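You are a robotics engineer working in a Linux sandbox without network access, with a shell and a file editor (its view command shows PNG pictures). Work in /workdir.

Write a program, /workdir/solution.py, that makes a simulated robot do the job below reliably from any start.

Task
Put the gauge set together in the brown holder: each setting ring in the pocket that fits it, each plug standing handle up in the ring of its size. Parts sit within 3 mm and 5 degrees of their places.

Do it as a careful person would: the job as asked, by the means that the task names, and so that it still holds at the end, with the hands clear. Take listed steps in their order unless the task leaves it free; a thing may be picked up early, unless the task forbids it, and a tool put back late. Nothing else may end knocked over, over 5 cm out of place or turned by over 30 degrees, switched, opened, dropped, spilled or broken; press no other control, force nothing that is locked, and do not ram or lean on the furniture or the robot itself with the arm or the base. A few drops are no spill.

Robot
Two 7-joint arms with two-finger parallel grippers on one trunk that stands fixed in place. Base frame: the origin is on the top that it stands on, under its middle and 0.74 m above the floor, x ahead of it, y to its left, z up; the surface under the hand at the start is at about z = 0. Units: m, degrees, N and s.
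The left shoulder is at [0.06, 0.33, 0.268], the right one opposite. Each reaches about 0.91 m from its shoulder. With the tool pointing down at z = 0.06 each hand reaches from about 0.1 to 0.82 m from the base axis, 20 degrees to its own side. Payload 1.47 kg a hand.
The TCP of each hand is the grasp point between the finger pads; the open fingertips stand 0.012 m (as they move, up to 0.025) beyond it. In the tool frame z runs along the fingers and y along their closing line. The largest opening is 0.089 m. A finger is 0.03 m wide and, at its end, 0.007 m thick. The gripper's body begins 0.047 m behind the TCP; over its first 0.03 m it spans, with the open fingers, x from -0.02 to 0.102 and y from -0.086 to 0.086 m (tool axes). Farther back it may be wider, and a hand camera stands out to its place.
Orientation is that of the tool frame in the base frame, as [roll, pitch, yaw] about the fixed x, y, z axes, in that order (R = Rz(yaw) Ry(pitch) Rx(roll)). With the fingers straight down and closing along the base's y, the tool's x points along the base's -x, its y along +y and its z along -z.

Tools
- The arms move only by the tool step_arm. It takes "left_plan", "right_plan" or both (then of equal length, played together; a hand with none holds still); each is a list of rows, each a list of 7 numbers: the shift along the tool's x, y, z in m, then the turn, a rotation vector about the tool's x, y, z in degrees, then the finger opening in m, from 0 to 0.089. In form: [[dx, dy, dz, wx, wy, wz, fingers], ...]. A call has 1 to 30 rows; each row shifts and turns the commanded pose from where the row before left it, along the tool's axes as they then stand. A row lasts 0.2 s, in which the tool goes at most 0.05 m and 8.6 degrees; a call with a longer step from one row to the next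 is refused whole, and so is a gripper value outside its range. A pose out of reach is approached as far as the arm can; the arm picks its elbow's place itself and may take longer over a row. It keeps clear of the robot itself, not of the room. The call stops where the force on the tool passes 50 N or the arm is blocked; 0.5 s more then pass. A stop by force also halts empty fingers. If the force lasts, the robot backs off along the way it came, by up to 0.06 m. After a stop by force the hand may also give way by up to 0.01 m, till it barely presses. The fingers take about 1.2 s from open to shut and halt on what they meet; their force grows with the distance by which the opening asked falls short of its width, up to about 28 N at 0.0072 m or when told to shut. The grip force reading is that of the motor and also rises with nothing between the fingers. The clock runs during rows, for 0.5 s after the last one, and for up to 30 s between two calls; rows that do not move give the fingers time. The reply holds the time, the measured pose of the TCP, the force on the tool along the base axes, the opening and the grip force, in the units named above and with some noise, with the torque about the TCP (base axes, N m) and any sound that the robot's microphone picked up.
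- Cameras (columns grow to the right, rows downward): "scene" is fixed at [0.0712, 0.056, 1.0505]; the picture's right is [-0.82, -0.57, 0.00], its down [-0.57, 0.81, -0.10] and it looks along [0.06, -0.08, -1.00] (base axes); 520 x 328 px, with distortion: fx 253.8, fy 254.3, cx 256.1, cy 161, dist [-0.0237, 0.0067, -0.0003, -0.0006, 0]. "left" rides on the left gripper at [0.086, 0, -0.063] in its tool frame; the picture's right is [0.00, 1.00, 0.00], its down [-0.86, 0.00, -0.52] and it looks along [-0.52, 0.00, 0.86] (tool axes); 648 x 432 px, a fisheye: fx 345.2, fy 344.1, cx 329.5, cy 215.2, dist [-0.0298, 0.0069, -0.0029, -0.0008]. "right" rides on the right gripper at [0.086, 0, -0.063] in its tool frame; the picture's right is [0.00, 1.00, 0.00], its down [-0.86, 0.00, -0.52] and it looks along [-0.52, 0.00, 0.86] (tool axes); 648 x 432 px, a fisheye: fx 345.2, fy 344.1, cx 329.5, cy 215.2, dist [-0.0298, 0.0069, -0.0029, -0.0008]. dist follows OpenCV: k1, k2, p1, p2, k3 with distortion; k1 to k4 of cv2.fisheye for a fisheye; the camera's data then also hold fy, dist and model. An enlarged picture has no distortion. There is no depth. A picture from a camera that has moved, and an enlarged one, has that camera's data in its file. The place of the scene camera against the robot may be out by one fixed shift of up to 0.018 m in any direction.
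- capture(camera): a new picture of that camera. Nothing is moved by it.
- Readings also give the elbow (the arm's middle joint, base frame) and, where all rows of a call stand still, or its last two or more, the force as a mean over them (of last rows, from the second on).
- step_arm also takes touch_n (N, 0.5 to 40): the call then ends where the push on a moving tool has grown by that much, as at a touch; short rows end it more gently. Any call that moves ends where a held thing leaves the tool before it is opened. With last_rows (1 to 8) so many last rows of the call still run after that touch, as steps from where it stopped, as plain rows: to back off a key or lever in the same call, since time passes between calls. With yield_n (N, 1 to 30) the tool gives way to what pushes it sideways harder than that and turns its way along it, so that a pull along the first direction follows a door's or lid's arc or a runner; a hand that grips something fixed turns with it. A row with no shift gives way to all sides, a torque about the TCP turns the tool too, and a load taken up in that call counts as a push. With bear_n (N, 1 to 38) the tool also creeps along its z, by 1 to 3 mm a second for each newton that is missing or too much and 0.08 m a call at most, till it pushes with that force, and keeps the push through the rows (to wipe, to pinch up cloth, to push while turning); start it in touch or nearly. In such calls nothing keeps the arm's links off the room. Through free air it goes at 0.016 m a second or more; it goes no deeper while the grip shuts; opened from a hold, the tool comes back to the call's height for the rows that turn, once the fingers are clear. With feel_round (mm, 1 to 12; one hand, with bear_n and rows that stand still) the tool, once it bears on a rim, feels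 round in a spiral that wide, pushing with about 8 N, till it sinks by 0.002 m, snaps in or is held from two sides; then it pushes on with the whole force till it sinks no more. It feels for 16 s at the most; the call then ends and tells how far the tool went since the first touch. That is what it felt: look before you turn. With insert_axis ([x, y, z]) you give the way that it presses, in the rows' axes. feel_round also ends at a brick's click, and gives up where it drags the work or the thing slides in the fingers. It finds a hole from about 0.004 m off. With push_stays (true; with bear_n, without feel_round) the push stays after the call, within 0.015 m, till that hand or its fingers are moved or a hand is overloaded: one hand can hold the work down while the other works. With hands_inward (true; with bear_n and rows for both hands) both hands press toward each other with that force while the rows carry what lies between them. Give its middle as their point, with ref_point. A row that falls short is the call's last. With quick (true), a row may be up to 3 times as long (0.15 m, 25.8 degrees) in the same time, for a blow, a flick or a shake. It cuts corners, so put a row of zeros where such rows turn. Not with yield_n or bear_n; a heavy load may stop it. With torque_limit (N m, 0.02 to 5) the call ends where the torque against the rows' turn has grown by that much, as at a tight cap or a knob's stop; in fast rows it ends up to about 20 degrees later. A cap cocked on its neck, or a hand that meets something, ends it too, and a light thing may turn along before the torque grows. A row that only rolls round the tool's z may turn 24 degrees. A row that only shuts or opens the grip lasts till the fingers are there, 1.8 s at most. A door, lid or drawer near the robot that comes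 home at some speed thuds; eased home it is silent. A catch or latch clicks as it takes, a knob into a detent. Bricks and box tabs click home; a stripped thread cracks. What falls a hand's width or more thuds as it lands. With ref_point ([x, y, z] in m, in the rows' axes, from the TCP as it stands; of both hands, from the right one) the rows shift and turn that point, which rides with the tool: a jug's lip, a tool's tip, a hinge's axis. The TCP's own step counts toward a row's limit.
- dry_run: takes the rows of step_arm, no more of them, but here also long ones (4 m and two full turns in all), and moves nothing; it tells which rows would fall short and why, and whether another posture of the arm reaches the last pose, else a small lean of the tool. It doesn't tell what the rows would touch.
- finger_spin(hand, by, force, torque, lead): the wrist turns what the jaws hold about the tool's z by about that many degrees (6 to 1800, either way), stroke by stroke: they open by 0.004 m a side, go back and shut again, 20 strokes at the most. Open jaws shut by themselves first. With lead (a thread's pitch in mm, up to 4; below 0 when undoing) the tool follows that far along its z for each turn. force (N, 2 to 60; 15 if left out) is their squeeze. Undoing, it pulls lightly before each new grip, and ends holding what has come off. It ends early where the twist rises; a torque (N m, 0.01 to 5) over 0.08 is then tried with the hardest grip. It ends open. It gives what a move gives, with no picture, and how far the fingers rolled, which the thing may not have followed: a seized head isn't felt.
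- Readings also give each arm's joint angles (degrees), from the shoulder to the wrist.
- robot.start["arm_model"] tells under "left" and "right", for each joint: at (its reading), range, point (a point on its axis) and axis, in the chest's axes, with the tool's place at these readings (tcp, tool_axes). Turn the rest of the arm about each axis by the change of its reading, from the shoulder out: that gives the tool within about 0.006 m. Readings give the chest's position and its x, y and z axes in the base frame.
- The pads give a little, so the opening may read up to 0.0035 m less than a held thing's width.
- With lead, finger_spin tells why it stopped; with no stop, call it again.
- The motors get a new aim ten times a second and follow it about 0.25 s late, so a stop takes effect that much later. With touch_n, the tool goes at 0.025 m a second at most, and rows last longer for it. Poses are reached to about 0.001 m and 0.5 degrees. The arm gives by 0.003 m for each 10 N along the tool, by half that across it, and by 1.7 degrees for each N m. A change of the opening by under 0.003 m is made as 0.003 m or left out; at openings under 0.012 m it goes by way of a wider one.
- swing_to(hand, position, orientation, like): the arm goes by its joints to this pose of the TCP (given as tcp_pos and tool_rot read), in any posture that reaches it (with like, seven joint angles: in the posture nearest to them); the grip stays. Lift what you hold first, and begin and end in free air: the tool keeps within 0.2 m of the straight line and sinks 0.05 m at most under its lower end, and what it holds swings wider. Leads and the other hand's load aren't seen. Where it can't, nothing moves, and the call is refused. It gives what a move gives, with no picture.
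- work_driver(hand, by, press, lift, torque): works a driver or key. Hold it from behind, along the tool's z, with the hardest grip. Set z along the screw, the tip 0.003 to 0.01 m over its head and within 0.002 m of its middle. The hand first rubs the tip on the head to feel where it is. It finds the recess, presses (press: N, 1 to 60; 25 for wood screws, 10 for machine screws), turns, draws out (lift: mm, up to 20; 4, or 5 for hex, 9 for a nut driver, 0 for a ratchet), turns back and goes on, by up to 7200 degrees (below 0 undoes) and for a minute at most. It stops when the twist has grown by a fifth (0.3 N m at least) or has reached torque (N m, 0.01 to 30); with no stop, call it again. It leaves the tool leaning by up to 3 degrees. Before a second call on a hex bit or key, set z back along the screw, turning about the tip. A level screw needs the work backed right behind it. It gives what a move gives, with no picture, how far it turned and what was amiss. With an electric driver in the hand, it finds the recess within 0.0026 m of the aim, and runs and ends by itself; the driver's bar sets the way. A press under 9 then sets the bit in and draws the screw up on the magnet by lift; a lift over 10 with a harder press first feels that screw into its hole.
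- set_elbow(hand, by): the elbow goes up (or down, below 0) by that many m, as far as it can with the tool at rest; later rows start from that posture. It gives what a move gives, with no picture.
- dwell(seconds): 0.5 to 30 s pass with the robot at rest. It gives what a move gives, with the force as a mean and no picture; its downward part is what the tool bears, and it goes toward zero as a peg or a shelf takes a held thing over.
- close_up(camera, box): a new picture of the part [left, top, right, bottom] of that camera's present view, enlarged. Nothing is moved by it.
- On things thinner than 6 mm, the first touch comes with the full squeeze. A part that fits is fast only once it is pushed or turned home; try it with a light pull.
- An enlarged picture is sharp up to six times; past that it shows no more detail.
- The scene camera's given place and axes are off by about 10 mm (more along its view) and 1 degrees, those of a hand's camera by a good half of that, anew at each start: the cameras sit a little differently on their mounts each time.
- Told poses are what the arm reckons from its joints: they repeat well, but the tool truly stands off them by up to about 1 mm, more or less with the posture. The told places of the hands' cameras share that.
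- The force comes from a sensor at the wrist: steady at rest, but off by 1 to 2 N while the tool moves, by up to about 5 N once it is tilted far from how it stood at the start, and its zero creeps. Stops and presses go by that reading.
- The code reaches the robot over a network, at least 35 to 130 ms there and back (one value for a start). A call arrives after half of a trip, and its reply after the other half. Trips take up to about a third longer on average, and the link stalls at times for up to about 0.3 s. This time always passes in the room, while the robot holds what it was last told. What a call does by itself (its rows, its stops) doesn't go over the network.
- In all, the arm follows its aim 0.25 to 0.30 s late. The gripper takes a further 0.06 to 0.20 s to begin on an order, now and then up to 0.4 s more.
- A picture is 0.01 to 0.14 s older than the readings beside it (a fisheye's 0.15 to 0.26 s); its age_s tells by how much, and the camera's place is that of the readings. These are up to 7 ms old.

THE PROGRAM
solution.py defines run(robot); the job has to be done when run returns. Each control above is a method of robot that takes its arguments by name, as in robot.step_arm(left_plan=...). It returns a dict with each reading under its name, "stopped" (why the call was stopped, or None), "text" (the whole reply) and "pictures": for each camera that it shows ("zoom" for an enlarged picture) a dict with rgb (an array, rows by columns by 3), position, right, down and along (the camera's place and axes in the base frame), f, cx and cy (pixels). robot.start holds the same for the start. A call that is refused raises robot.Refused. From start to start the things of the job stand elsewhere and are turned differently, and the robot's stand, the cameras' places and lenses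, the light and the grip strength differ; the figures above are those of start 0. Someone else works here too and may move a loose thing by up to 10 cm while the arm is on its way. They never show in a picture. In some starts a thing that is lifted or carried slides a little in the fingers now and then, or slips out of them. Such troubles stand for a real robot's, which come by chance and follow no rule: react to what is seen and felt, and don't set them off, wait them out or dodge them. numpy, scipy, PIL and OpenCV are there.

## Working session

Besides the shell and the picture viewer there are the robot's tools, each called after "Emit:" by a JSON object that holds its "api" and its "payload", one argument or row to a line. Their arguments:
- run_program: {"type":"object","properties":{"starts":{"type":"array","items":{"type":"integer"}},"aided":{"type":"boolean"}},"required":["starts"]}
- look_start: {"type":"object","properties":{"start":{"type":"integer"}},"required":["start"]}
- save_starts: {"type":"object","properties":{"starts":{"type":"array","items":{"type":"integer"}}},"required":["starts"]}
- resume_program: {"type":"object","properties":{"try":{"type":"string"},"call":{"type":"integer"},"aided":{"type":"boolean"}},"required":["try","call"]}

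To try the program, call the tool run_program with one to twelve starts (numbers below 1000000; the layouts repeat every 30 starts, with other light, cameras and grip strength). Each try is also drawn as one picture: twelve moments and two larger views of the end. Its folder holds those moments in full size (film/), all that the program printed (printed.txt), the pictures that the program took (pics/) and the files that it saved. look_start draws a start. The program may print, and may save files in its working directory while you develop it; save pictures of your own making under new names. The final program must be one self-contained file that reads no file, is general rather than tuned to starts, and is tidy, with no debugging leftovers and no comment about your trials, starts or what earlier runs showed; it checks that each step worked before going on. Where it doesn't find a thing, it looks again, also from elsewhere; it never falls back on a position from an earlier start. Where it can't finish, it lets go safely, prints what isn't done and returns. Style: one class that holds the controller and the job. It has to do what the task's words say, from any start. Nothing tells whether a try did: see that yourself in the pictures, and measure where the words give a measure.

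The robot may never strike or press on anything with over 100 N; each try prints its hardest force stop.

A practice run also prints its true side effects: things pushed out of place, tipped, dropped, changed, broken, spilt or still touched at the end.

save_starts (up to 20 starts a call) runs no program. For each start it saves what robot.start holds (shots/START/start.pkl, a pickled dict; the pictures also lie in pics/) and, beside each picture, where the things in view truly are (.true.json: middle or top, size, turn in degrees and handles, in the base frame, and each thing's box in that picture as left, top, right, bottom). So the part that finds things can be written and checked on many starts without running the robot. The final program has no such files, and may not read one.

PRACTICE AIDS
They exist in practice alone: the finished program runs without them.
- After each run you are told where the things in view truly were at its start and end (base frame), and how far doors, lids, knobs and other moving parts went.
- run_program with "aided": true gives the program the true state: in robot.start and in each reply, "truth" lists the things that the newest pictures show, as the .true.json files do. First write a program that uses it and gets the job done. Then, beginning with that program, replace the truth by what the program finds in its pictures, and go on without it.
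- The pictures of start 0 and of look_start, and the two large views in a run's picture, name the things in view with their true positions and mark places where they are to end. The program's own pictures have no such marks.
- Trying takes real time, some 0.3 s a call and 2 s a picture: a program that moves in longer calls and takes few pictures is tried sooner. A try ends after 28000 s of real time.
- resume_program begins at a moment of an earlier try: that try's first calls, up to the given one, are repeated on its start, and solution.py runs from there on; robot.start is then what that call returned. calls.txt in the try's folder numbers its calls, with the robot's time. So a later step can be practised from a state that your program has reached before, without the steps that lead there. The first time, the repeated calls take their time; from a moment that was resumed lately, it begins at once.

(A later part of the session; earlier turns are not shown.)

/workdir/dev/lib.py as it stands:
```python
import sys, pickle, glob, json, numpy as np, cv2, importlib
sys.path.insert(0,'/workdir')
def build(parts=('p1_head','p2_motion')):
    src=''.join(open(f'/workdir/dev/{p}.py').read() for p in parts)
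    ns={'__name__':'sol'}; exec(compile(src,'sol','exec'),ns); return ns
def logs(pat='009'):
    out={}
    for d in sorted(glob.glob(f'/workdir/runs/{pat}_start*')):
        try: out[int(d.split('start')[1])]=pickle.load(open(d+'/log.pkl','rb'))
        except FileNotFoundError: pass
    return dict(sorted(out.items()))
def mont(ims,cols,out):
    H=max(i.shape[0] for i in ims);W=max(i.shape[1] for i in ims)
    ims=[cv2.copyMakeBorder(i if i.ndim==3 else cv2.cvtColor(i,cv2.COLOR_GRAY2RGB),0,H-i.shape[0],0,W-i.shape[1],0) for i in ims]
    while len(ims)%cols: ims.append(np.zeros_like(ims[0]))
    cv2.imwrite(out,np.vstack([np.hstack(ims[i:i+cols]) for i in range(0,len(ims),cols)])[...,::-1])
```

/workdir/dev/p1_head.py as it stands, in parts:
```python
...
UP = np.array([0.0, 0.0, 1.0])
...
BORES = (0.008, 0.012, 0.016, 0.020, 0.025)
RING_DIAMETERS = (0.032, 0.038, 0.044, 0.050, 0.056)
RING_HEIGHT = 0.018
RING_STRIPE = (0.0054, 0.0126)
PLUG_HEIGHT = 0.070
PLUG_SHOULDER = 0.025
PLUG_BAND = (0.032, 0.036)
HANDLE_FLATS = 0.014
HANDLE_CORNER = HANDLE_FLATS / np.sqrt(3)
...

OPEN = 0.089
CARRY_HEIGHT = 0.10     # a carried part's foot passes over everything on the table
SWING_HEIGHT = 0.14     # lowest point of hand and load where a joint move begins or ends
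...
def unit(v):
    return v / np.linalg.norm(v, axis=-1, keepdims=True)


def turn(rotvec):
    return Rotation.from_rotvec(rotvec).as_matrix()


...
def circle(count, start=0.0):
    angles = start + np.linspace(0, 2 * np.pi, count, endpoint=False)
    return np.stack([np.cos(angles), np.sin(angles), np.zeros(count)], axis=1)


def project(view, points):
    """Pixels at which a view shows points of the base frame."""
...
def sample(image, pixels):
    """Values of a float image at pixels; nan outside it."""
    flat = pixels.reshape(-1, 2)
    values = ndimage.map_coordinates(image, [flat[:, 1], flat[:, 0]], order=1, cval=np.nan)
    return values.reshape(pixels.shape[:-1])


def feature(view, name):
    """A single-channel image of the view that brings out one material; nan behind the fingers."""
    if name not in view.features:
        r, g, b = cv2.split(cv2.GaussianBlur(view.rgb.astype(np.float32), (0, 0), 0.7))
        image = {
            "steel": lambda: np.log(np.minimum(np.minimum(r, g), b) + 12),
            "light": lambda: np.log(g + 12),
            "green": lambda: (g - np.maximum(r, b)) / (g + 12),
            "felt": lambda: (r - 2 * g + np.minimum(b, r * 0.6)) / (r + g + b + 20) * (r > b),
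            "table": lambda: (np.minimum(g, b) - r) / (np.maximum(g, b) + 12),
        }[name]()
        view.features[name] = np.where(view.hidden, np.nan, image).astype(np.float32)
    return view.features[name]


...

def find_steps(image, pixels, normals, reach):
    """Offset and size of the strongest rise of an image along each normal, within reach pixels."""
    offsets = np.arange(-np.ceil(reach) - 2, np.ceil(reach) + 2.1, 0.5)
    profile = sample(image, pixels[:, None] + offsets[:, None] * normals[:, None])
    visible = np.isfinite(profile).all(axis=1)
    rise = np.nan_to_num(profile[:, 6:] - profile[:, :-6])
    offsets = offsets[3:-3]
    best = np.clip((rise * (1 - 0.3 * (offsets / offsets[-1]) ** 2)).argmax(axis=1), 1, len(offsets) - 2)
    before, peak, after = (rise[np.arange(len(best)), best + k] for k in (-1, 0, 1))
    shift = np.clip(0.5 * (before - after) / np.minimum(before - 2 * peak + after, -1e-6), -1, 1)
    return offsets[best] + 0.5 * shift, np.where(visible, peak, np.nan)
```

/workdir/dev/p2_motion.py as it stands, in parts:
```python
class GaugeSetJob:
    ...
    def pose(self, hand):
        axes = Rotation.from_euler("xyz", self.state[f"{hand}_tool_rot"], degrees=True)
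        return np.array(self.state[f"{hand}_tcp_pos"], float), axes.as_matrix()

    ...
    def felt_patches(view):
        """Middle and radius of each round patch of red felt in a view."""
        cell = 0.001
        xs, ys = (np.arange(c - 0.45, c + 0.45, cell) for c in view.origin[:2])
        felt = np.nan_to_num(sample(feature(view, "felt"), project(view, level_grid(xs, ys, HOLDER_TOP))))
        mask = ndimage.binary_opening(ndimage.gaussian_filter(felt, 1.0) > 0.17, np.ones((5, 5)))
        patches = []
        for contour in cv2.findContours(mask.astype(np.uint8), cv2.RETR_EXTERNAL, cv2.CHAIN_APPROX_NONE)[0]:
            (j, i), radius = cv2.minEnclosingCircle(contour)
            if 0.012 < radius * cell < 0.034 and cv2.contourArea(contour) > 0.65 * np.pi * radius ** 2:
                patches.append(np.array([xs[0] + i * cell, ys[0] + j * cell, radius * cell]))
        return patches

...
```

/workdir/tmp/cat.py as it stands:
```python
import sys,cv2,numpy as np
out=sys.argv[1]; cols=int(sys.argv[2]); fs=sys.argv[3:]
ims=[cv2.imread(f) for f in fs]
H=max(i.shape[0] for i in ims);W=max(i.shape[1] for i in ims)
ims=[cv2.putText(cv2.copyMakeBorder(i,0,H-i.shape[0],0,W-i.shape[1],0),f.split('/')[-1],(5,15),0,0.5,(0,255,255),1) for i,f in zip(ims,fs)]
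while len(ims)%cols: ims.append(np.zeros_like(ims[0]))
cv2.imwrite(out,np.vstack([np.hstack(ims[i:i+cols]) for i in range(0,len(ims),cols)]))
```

View /workdir/tmp/a.png

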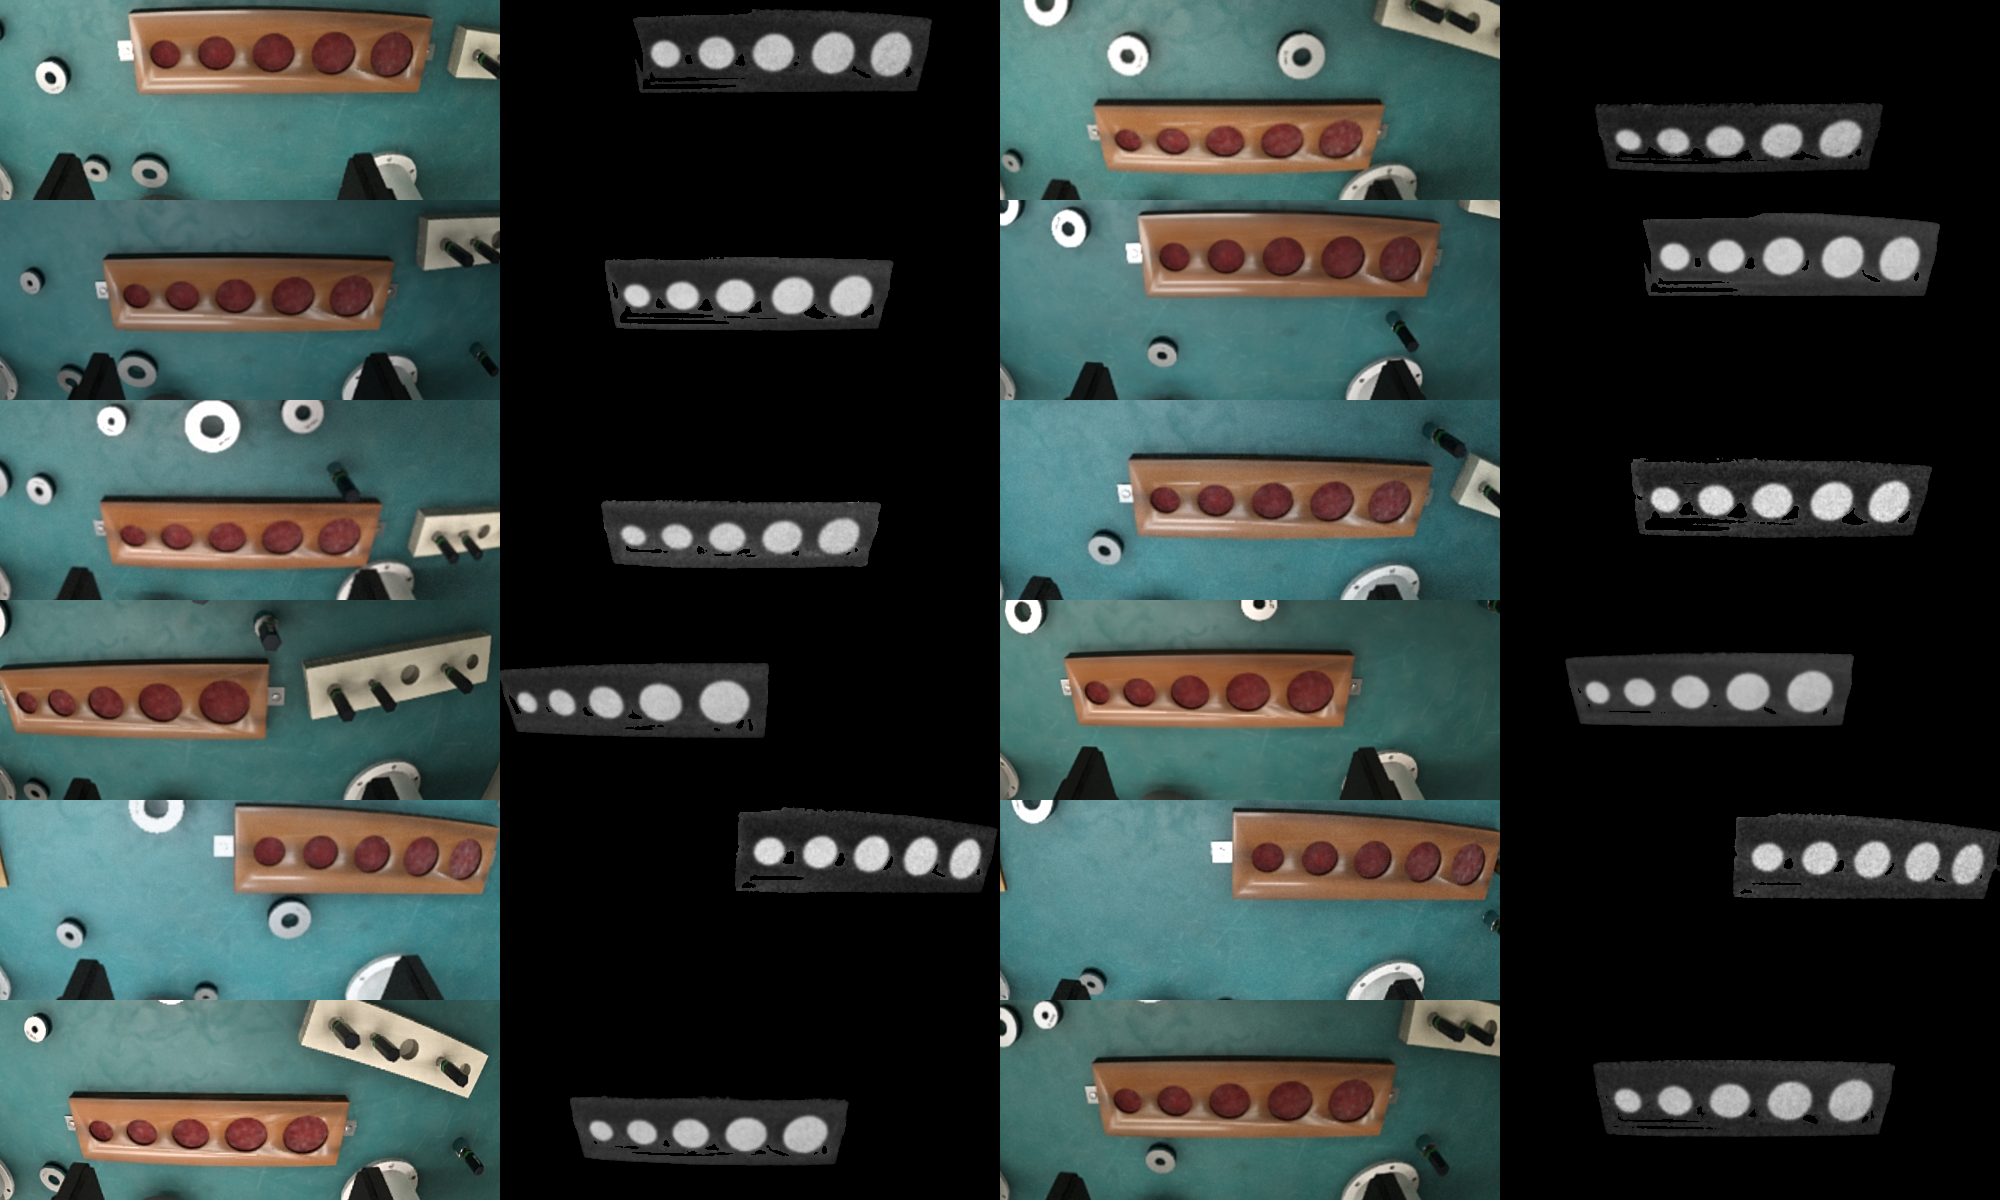

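```bash
cd /workdir && cat > tmp/t9.py <<'EOF'
import sys; sys.path.insert(0,'dev')
from lib import *
globals().update(build())
L=logs(); ims=[]
# unwrap: sample along the camera-facing surface as function of z at radius r, for truth pose
for s in (1,4,15,22):
    l=L[s]
    for p,v in l['id']:
        foot=np.array(p['centre'])-[0,0,0.035]
        d=unit((v.origin-foot)*[1,1,0]); t=np.cross(UP,d)
        im=v.rgb.copy()
        hexa=circle(6,np.radians(p['yaw']))*HANDLE_CORNER
        for z,c in ((0.032,(255,0,0)),(0.036,(255,0,0)),(0.069,(255,255,0))):
            px=project(v,foot+hexa+z*UP); cv2.polylines(im,[np.int32(px*16)],True,c,1,cv2.LINE_AA,4)
        D=max(p['size'][:2]) 
        print(s,p['size'],p['centre'],p['yaw'], np.round(np.linalg.norm(v.origin-foot),3))
        ims.append(im[100:560,200:450])
mont(ims,10,'tmp/a.png')
EOF
python3 tmp/t9.py
```

```text
1 [0.016, 0.014, 0.07] [0.282, -0.467, 0.043] -91.0 0.241
1 [0.017, 0.014, 0.07] [0.281, -0.567, 0.043] -91.0 0.241
1 [0.017, 0.016, 0.07] [0.283, -0.421, 0.043] -91.0 0.242
1 [0.02, 0.02, 0.07] [0.379, -0.402, 0.035] 97.0 0.242
1 [0.025, 0.025, 0.07] [0.375, -0.285, 0.035] 79.0 0.241
4 [0.016, 0.014, 0.07] [0.308, -0.402, 0.043] -82.0 0.249
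4 [0.017, 0.014, 0.07] [0.321, -0.501, 0.043] -82.0 0.249
4 [0.017, 0.016, 0.07] [0.301, -0.356, 0.043] -82.0 0.249
4 [0.02, 0.02, 0.07] [0.48, -0.344, 0.035] -141.0 0.249
4 [0.025, 0.025, 0.07] [0.12, -0.503, 0.035] -47.0 0.25
15 [0.016, 0.014, 0.07] [0.254, -0.259, 0.043] -78.0 0.238
15 [0.017, 0.014, 0.07] [0.275, -0.357, 0.043] -78.0 0.239
15 [0.017, 0.016, 0.07] [0.244, -0.214, 0.043] -78.0 0.238
15 [0.02, 0.02, 0.07] [0.358, -0.075, 0.035] 74.0 0.239
15 [0.025, 0.025, 0.07] [0.315, -0.135, 0.035] 88.0 0.239
22 [0.016, 0.014, 0.07] [0.44, -0.521, 0.043] -106.0 0.225
22 [0.017, 0.014, 0.07] [0.413, -0.617, 0.043] -106.0 0.225
22 [0.017, 0.016, 0.07] [0.453, -0.476, 0.043] -106.0 0.225
22 [0.02, 0.02, 0.07] [0.274, -0.454, 0.041] -166.0 0.224
22 [0.025, 0.025, 0.07] [0.188, -0.482, 0.035] -179.0 0.224
```

View /workdir/tmp/a.png

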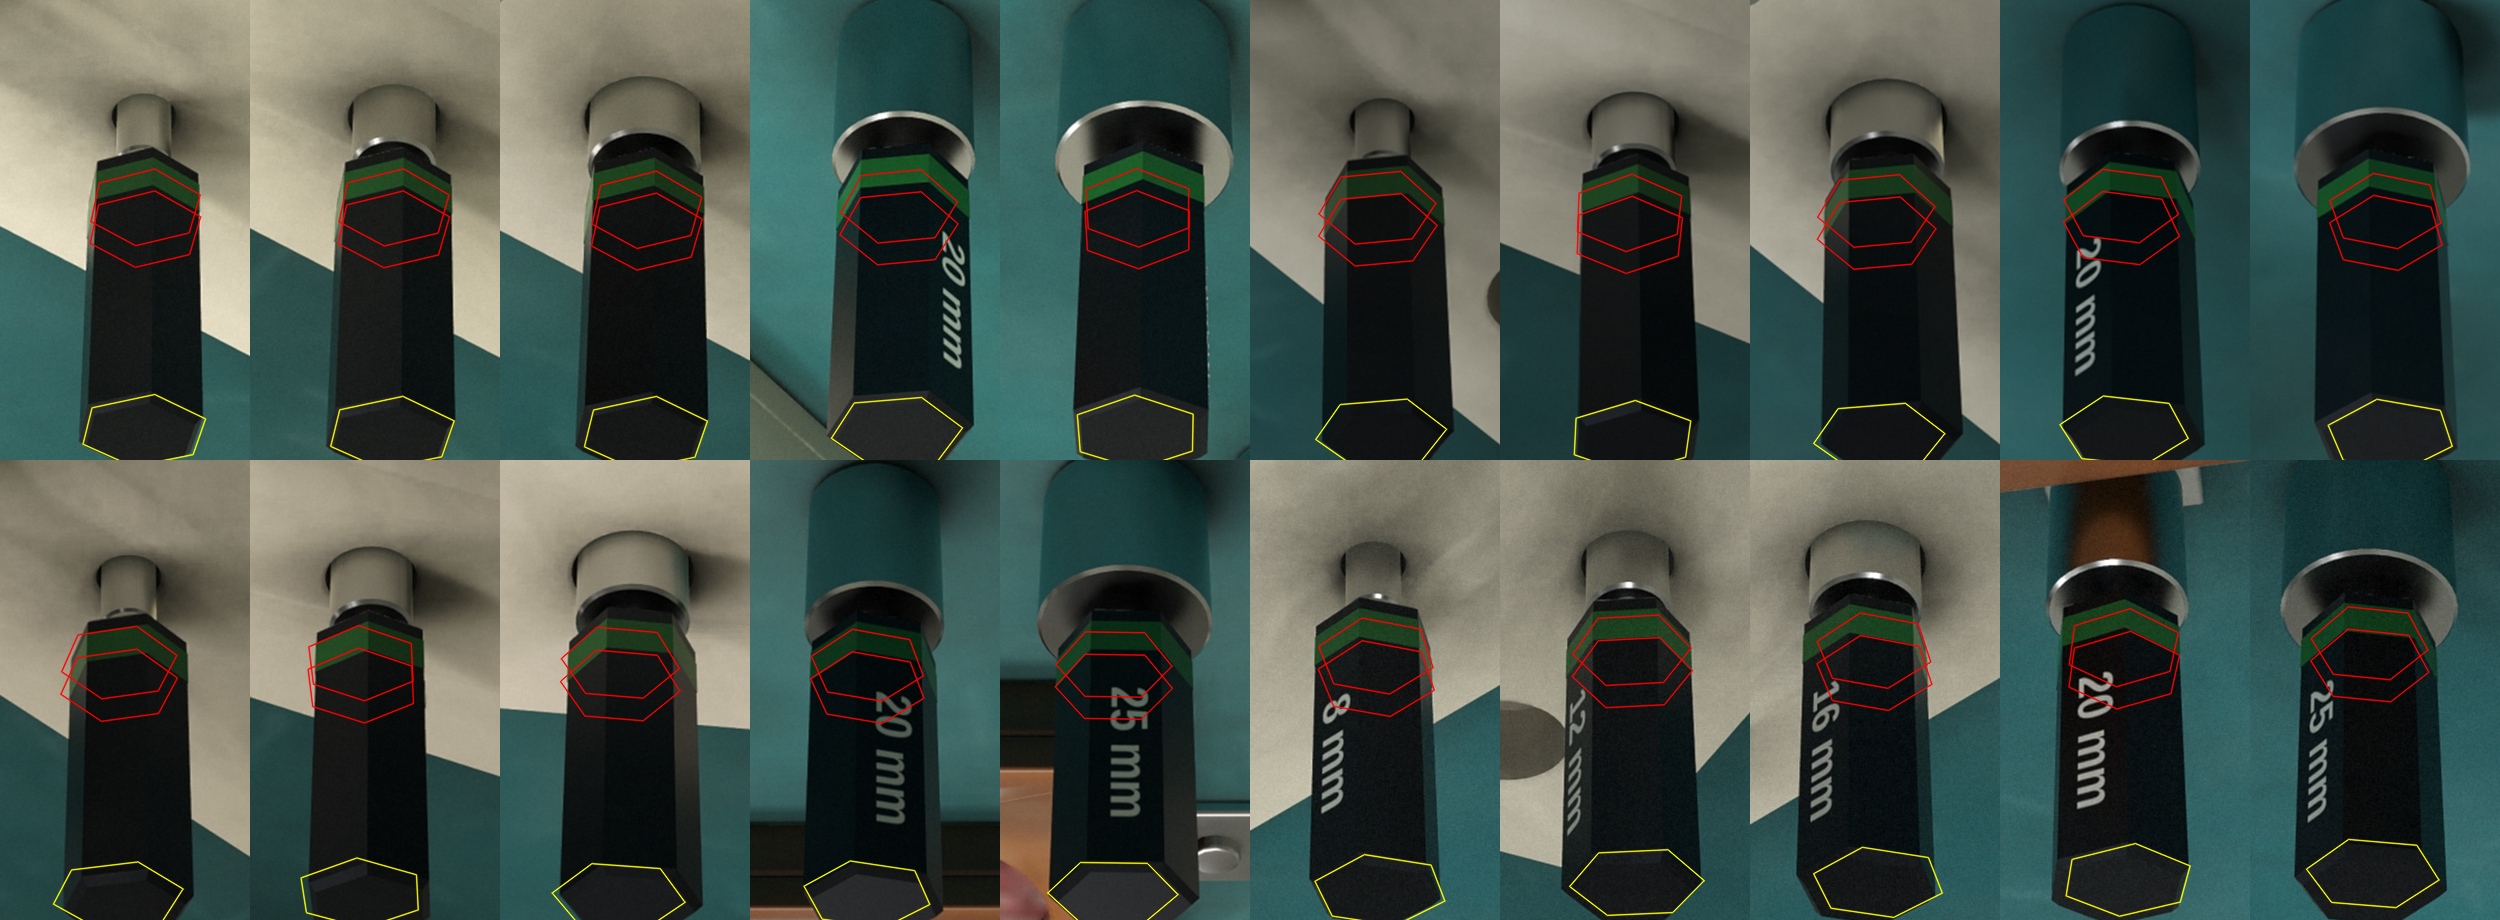

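```bash
cd /workdir && ls runs/007_start0/pics/*zoom.png; python3 tmp/cat.py tmp/a.png 4 $(ls runs/007_start0/pics/*zoom.png | head -8)
```

```text
runs/007_start0/pics/017_zoom.png
runs/007_start0/pics/063_zoom.png
```

View /workdir/tmp/a.png

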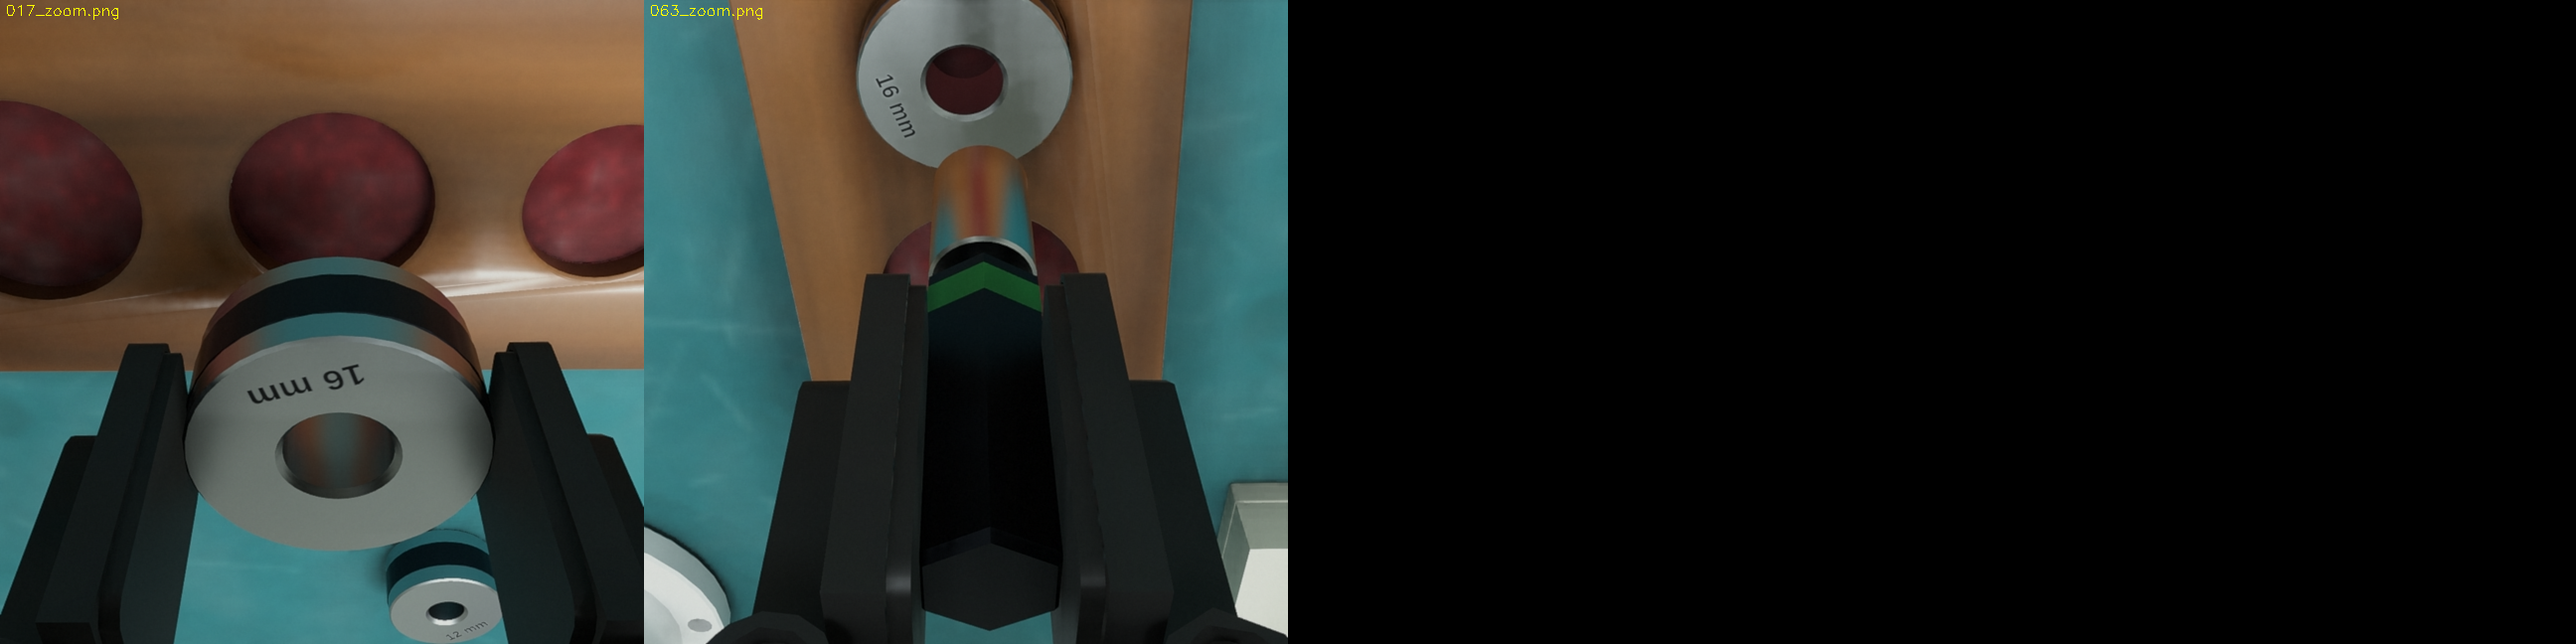

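```bash
cd /workdir && python3 - <<'EOF'
s=open('dev/p1_head.py').read()
s=s.replace('''            "steel": lambda: np.log(np.minimum(np.minimum(r, g), b) + 12),
''','''            "steel": lambda: np.log(least + 12) - 0.5 * np.log(most + 12),
''').replace('''            "felt": lambda: (r - 2 * g + np.minimum(b, r * 0.6)) / (r + g + b + 20) * (r > b),
''','''            "felt": lambda: (1 - 2.5 * (g - b) / (most - least + 3)) * (r > 1.2 * np.maximum(g, b) + 3),
''').replace('''        image = {
''','''        least, most = np.minimum(np.minimum(r, g), b), np.maximum(np.maximum(r, g), b)
        image = {
''')
s=s.replace("HANDLE_FLATS = 0.014","HANDLE_FLATS = 0.015\nHANDLE_CHAMFER = 0.001").replace("PLUG_BAND = (0.032, 0.036)","PLUG_BAND = (0.0315, 0.0355)").replace("RING_STRIPE = (0.0054, 0.0126)\n","")
open('dev/p1_head.py','w').write(s)
s=open('dev/p2_motion.py').read()
s=s.replace("ndimage.gaussian_filter(felt, 1.0) > 0.17","ndimage.gaussian_filter(felt, 1.0) > 0.5")
open('dev/p2_motion.py','w').write(s)
EOF
cat > dev/p1b_vision.py <<'EOF'


def ring_edges(size):
    """Edges of a ring's top face: (feature, points, their directions, the side where the feature rises)."""
    outward = circle(48)
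    along = np.cross(UP, outward)
    outer = (RING_DIAMETERS[size] / 2 - 0.0003) * outward + RING_HEIGHT * UP
    bore = (BORES[size] / 2 + 0.0003) * outward + RING_HEIGHT * UP
    return [("steel", outer, along, -outward), ("steel", bore[::2], along[::2], outward[::2])]


def plug_edges(eye):
    """Edges of a plug's green band and the outline of its handle, as seen from a point in its own frame."""
    corners, normals = HANDLE_CORNER * circle(6), circle(6, np.pi / 6)
    top = PLUG_HEIGHT - HANDLE_CHAMFER
    band, outline = [], []
    facing = normals @ unit(eye - 0.05 * UP) - HANDLE_FLATS / 2 / np.linalg.norm(eye - 0.05 * UP)
    for k, normal in enumerate(normals):
        side = corners[(k + 1) % 6] - corners[k]
        points = corners[k] + np.linspace(0.15, 0.85, 6)[:, None] * side
        if facing[k] > 0.2:
            band += [(p + z * UP, side, sign * UP) for p in points for z, sign in zip(PLUG_BAND, (1, -1))]
        if facing[k] < 0 and eye[2] > PLUG_HEIGHT:
            bevel = HANDLE_CHAMFER * (UP - normal) * ((eye - points[0] - top * UP) @ (normal + UP) < 0)
            outline += [(p + top * UP + bevel, side, normal + UP) for p in points]
        if (facing[k] < 0) != (facing[k - 1] < 0):
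            outline += [(corners[k] + z * UP, UP, corners[k]) for z in np.linspace(PLUG_BAND[1] + 0.002, top, 12)]
    return [(name, *map(np.array, zip(*edge))) for name, edge in (("light", outline), ("green", band)) if edge]


def edge_marks(view, kind, size, pose):
    """Where a view should show a part's edges: pixels, normals and the scale in pixels per metre."""
    foot, axes = pose
    marks = []
    for name, points, along, rising in ring_edges(size) if kind == "ring" else plug_edges((view.origin - foot) @ axes):
        pixels, ahead, aside = (project(view, foot + (points + 1e-4 * unit(d)) @ axes.T) if d is not None
                                else project(view, foot + points @ axes.T) for d in (None, along, rising))
        normals = unit((ahead - pixels)[:, ::-1] * [1, -1] + 1e-9)
        normals *= np.sign(np.sum(normals * (aside - pixels), axis=1, keepdims=True) + 1e-12)
        marks.append(Record(image=feature(view, name), points=points, pixels=pixels, normals=normals,
                            least=EDGE_RISE[name]))
    return marks, view.focal[0] / np.linalg.norm(foot + MIDDLE[kind] * axes[:, 2] - view.origin)


def best_shift(marks, scale, reach):
    """The shift in the picture, within a reach in metres, at which most of the marks lie on edges."""
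    step = max(0.0007 * scale, 1.0)
    steps = np.arange(-int(reach * scale / step), int(reach * scale / step) + 1) * step
    shifts = np.stack(np.meshgrid(steps, steps), axis=-1).reshape(-1, 1, 2)
    score = 0
    for mark in marks:
        high, low = (sample(mark.image, mark.pixels + shifts + side * 1.3 * step * mark.normals) for side in (1, -1))
        score += np.sqrt(np.clip(np.nan_to_num(high - low) / mark.least - 0.3, 0, 4)).mean(axis=1) / len(marks)
    return score.max(), shifts[score.argmax(), 0]


def fit_pose(view, kind, size, guesses, slack, reach, basis=np.eye(3)):
    """Fit a part's edges to a view, starting from the guess that suits it best.

    The slack tells how far the pose is likely to be off, along and about the axes of the basis.
    The result's share is the part of the least supported edge that was found where the pose puts it.
    """
    shifts = [best_shift(*edge_marks(view, kind, size, guess), reach) for guess in guesses]
    chosen = int(np.argmax([score for score, _ in shifts]))
    guess, shift = guesses[chosen], shifts[chosen][1]

    def posed(x):
        axes = turn(basis @ (slack[3:] * x[3:])) @ guess[1]
        return guess[0] + MIDDLE[kind] * (guess[1] - axes)[:, 2] + basis @ (slack[:3] * x[:3]), axes

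    x = np.zeros(6)
    for window in (0.0016, 0.0011, 0.0007, 0.0007):
        marks, scale = edge_marks(view, kind, size, posed(x))
        found = [find_steps(m.image, m.pixels + shift, m.normals, window * scale) for m in marks]
        offsets = np.concatenate([offset for offset, _ in found])
        strong = np.concatenate([rise > m.least for m, (_, rise) in zip(marks, found)])
        points, pixels, normals = (np.concatenate([getattr(m, key) for m in marks])
                                   for key in ("points", "pixels", "normals"))
        targets = pixels + shift + offsets[:, None] * normals
        noise = 0.0002 * scale + 0.2

        def misses(x):
            foot, axes = posed(x)
            return np.sum((project(view, foot + points @ axes.T) - targets) * normals, axis=1) / noise

        miss = offsets / noise
        for _ in range(5):
            weights = strong / (1 + (miss / 2) ** 2)
            miss = misses(x)
            jacobian = np.array([(misses(x + 0.01 * d) - miss) / 0.01 for d in np.eye(6)])
            x = x - np.linalg.solve(jacobian * weights @ jacobian.T + 3 * np.eye(6), jacobian @ (weights * miss) + 3 * x)
            miss = misses(x)
        shift = 0.0
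    groups = np.split(strong & (np.abs(miss) < 2.5), np.cumsum([len(m.points) for m in marks])[:-1])
    return Record(kind=kind, size=size, pose=posed(x), shares=[group.mean() for group in groups],
                  share=min(group.mean() for group in groups), strain=np.linalg.norm(x))
EOF
python3 - <<'EOF'
s=open('/workdir/dev/p1_head.py').read()
s=s.replace("OPEN = 0.089\n",'''MIDDLE = {"ring": RING_HEIGHT, "plug": 0.05}   # height of the middle of the edges that are measured
EDGE_RISE = {"steel": 0.08, "light": 0.12, "green": 0.08}

OPEN = 0.089
''')
open('/workdir/dev/p1_head.py','w').write(s)
s=open('/workdir/dev/lib.py').read()
s=s.replace("('p1_head','p2_motion')","('p1_head','p1b_vision','p2_motion')")
s+='''
def draw(ns,view,fit,im=None):
    im=view.rgb.copy() if im is None else im
    marks,scale=ns['edge_marks'](view,fit.kind,fit.size,fit.pose)
    for m,c in zip(marks,((255,0,0),(255,255,0))):
        for p in m.pixels:
            if np.isfinite(p).all() and abs(p).max()<2000: cv2.circle(im,tuple(np.int32(p*16)),20 if scale>1500 else 6,c,-1,cv2.LINE_AA,4)
    return im
'''
open('/workdir/dev/lib.py','w').write(s)
EOF
cat > tmp/t10.py <<'EOF'
import sys; sys.path.insert(0,'dev')
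from lib import *
ns=build(); globals().update(ns)
import time
L=logs(); ims=[]
def test(show=False):
    E=[];S=[]
    for s,l in L.items():
        for p,v in l.get('id',[]):
            foot=np.array(p['centre'])-[0,0,0.035]
            gs=[(foot+[0.003,-0.002,0],turn(UP*np.radians(y))) for y in (0,15,30,45)]
            f=fit_pose(v,'plug',0,gs,np.array([.01,.01,.01,1e-4,1e-4,0.2]),0.008)
            yaw=np.degrees(np.arctan2(f.pose[1][1,0],f.pose[1][0,0]))
            d=unit((v.origin-foot)*[1,1,0]); e=(f.pose[0]-foot)*1000
            marks,scale=ns['edge_marks'](v,'plug',0,f.pose)
            off=[]
            for m in marks:
                o,r=find_steps(m.image,m.pixels,m.normals,4); o=o/scale*1000
                if len(off)==0:
                    side=m.points[:,2]<0.0689; off+=[np.median(o[side]),np.median(o[~side])]
                else:
                    lo=m.points[:,2]<0.033; off+=[np.median(o[lo]),np.median(o[~lo])]
            E.append([e@d,e@np.cross(UP,d),e[2],(yaw-p['yaw']+30)%60-30,*f.shares,*off])
            if show and s in (1,22): ims.append(draw(ns,v,f)[100:560,200:450])
    E=np.array(E); print(np.round(E.mean(0),2),np.round(E.std(0),2),np.round(E[:,4:6].min(0),2))
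np.set_printoptions(linewidth=200,suppress=True)
t=time.time(); test(True); print(time.time()-t)
mont(ims,10,'tmp/a.png')
EOF
python3 tmp/t10.py
```

```text
[ 1.23 -0.4   1.56  0.85  0.96  0.66 -0.03 -0.03 -0.46 -0.38] [3.18 0.8  2.18 4.01 0.05 0.14 0.12 0.05 0.15 0.14] [0.76 0.5 ]
1.6072299480438232
```

View /workdir/tmp/a.png

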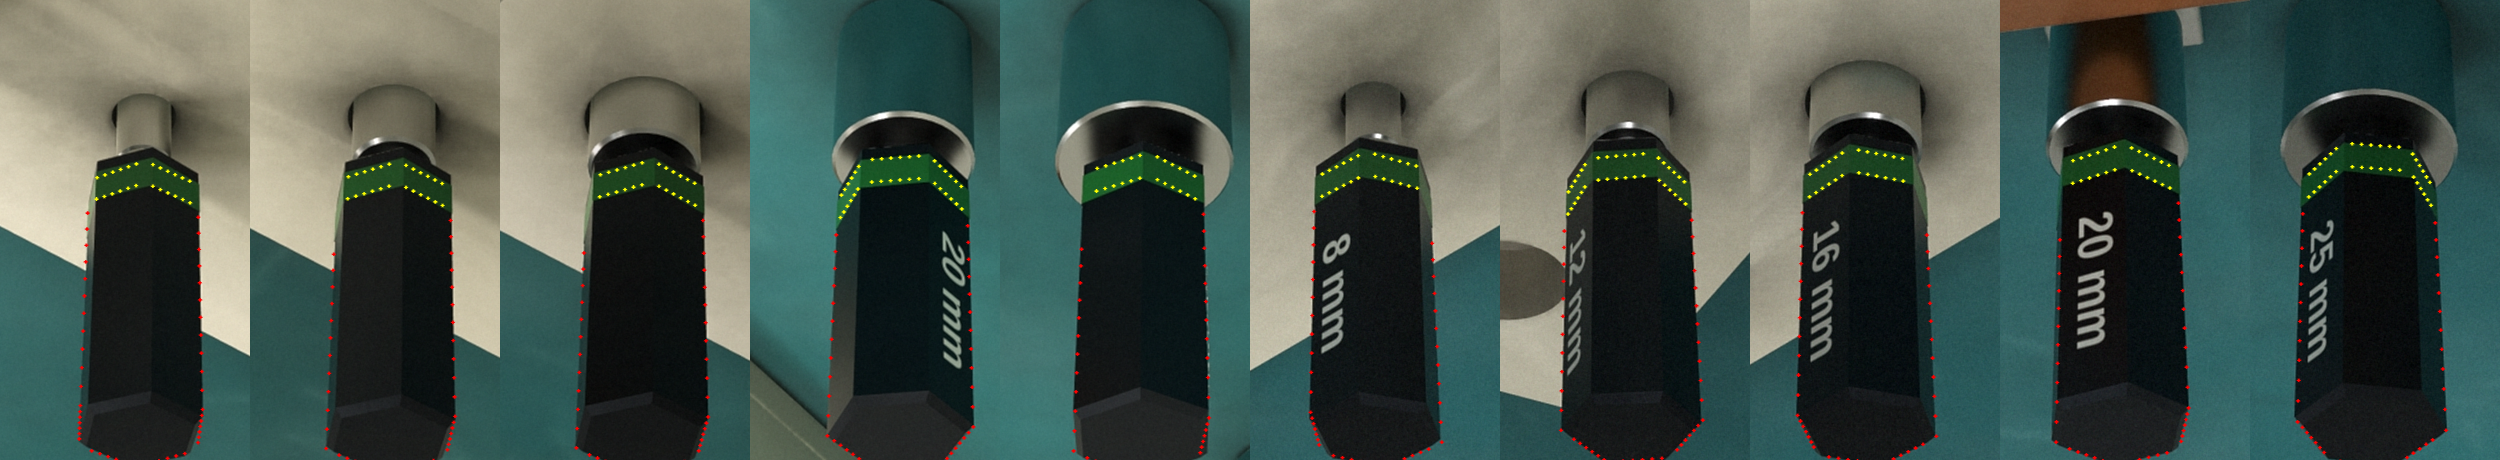

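```bash
cd /workdir && python3 - <<'EOF'
s=open('dev/p1_head.py').read()
a=s.index("def find_steps")
s=s[:a]+'''def find_steps(image, pixels, normals, reach):
    """Offset and size of the strongest rise of an image along each normal, within reach pixels."""
    offsets = np.arange(-np.ceil(reach) - 3, np.ceil(reach) + 3.1, 0.5)
    profile = sample(image, pixels[:, None] + offsets[:, None] * normals[:, None])
    rise = np.nan_to_num(2.5 * ndimage.gaussian_filter1d(profile, 2.0, order=1, radius=5)[:, 5:-5] * 2.5)
    offsets = offsets[5:-5]
    best = np.clip((rise * (1 - 0.3 * (offsets / offsets[-1]) ** 2)).argmax(axis=1), 1, len(offsets) - 2)
    before, peak, after = (rise[np.arange(len(best)), best + k] for k in (-1, 0, 1))
    shift = np.clip(0.5 * (before - after) / np.minimum(before - 2 * peak + after, -1e-6), -1, 1)
    return offsets[best] + 0.5 * shift, np.where(np.isfinite(profile).all(axis=1), peak, np.nan)
'''
s=s.replace("2.5 * ndimage.gaussian_filter1d(profile, 2.0, order=1, radius=5)[:, 5:-5] * 2.5","7 * ndimage.gaussian_filter1d(profile, 2.0, order=1, radius=5)[:, 5:-5]")
open('dev/p1_head.py','w').write(s)
EOF
python3 -c "import scipy; print(scipy.__version__)"
cat >> tmp/t10.py <<'EOF'
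for band in ((0.031,0.036),(0.0312,0.036),(0.0315,0.0365),(0.0305,0.0355)):
  for af in (0.0148,0.015,0.0152):
    ns['PLUG_BAND']=band; ns['HANDLE_FLATS']=af; ns['HANDLE_CORNER']=af/3**.5; print(band,af,end=' '); test()
EOF
python3 tmp/t10.py
```

```text
1.16.1
[ 1.21 -0.4   1.54  0.88  0.96  0.65 -0.03 -0.02 -0.46 -0.38] [3.19 0.79 2.18 4.05 0.05 0.13 0.12 0.05 0.15 0.14] [0.79 0.5 ]
1.7297084331512451
(0.031, 0.036) 0.0148 [ 2.05 -0.38  2.13  0.33  0.96  0.98 -0.03 -0.01 -0.17 -0.14] [2.56 0.81 1.79 5.2  0.06 0.07 0.13 0.04 0.04 0.04] [0.71 0.62]
(0.031, 0.036) 0.015 [ 1.47 -0.43  1.7   1.3   0.97  0.99 -0.05 -0.03 -0.17 -0.14] [2.59 0.79 1.83 4.36 0.05 0.04 0.14 0.05 0.05 0.04] [0.81 0.71]
(0.031, 0.036) 0.0152 [ 0.81 -0.41  1.2   1.42  0.95  0.99 -0.07 -0.02 -0.18 -0.14] [2.58 0.79 1.81 4.56 0.06 0.02 0.15 0.05 0.04 0.04] [0.73 0.92]
(0.0312, 0.036) 0.0148 [ 2.34 -0.42  2.31  1.35  0.96  0.97 -0.04 -0.01 -0.23 -0.19] [2.52 0.83 1.74 5.45 0.06 0.09 0.11 0.04 0.05 0.05] [0.79 0.62]
(0.0312, 0.036) 0.015 [ 1.78 -0.39  1.89  0.85  0.96  0.99 -0.06 -0.03 -0.23 -0.2 ] [2.65 0.79 1.86 4.54 0.05 0.04 0.14 0.07 0.06 0.05] [0.77 0.83]
(0.0312, 0.036) 0.0152 [ 1.1  -0.41  1.39  1.39  0.96  0.97 -0.07 -0.02 -0.25 -0.19] [2.6  0.79 1.82 5.08 0.06 0.05 0.13 0.05 0.05 0.04] [0.71 0.79]
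(0.0315, 0.0365) 0.0148 [ 3.59 -0.42  3.06  1.4   0.96  0.99 -0.05 -0.02 -0.16 -0.11] [2.53 0.78 1.78 4.61 0.06 0.04 0.15 0.06 0.04 0.04] [0.74 0.71]
(0.0315, 0.0365) 0.015 [ 2.94 -0.39  2.58  1.09  0.96  0.99 -0.08 -0.01 -0.17 -0.11] [2.57 0.78 1.8  4.79 0.07 0.02 0.15 0.06 0.04 0.04] [0.67 0.88]
(0.0315, 0.0365) 0.0152 [ 2.33 -0.42  2.13  1.71  0.95  0.98 -0.1  -0.02 -0.18 -0.12] [2.53 0.79 1.77 5.66 0.07 0.04 0.14 0.07 0.05 0.03] [0.71 0.88]
(0.0305, 0.0355) 0.0148 [ 0.63 -0.39  1.28  0.21  0.96  0.99  0.03 -0.03 -0.18 -0.16] [2.69 0.78 1.9  3.6  0.07 0.02 0.14 0.03 0.04 0.04] [0.71 0.88]
(0.0305, 0.0355) 0.015 [-0.05 -0.4   0.78  0.53  0.97  0.99 -0.01 -0.02 -0.19 -0.16] [2.71 0.78 1.92 3.85 0.04 0.03 0.15 0.05 0.05 0.04] [0.83 0.83]
(0.0305, 0.0355) 0.0152 [-0.71 -0.42  0.28  0.95  0.97  1.   -0.04 -0.03 -0.19 -0.17] [2.69 0.8  1.91 3.58 0.04 0.01 0.15 0.05 0.05 0.05] [0.83 0.94]
```

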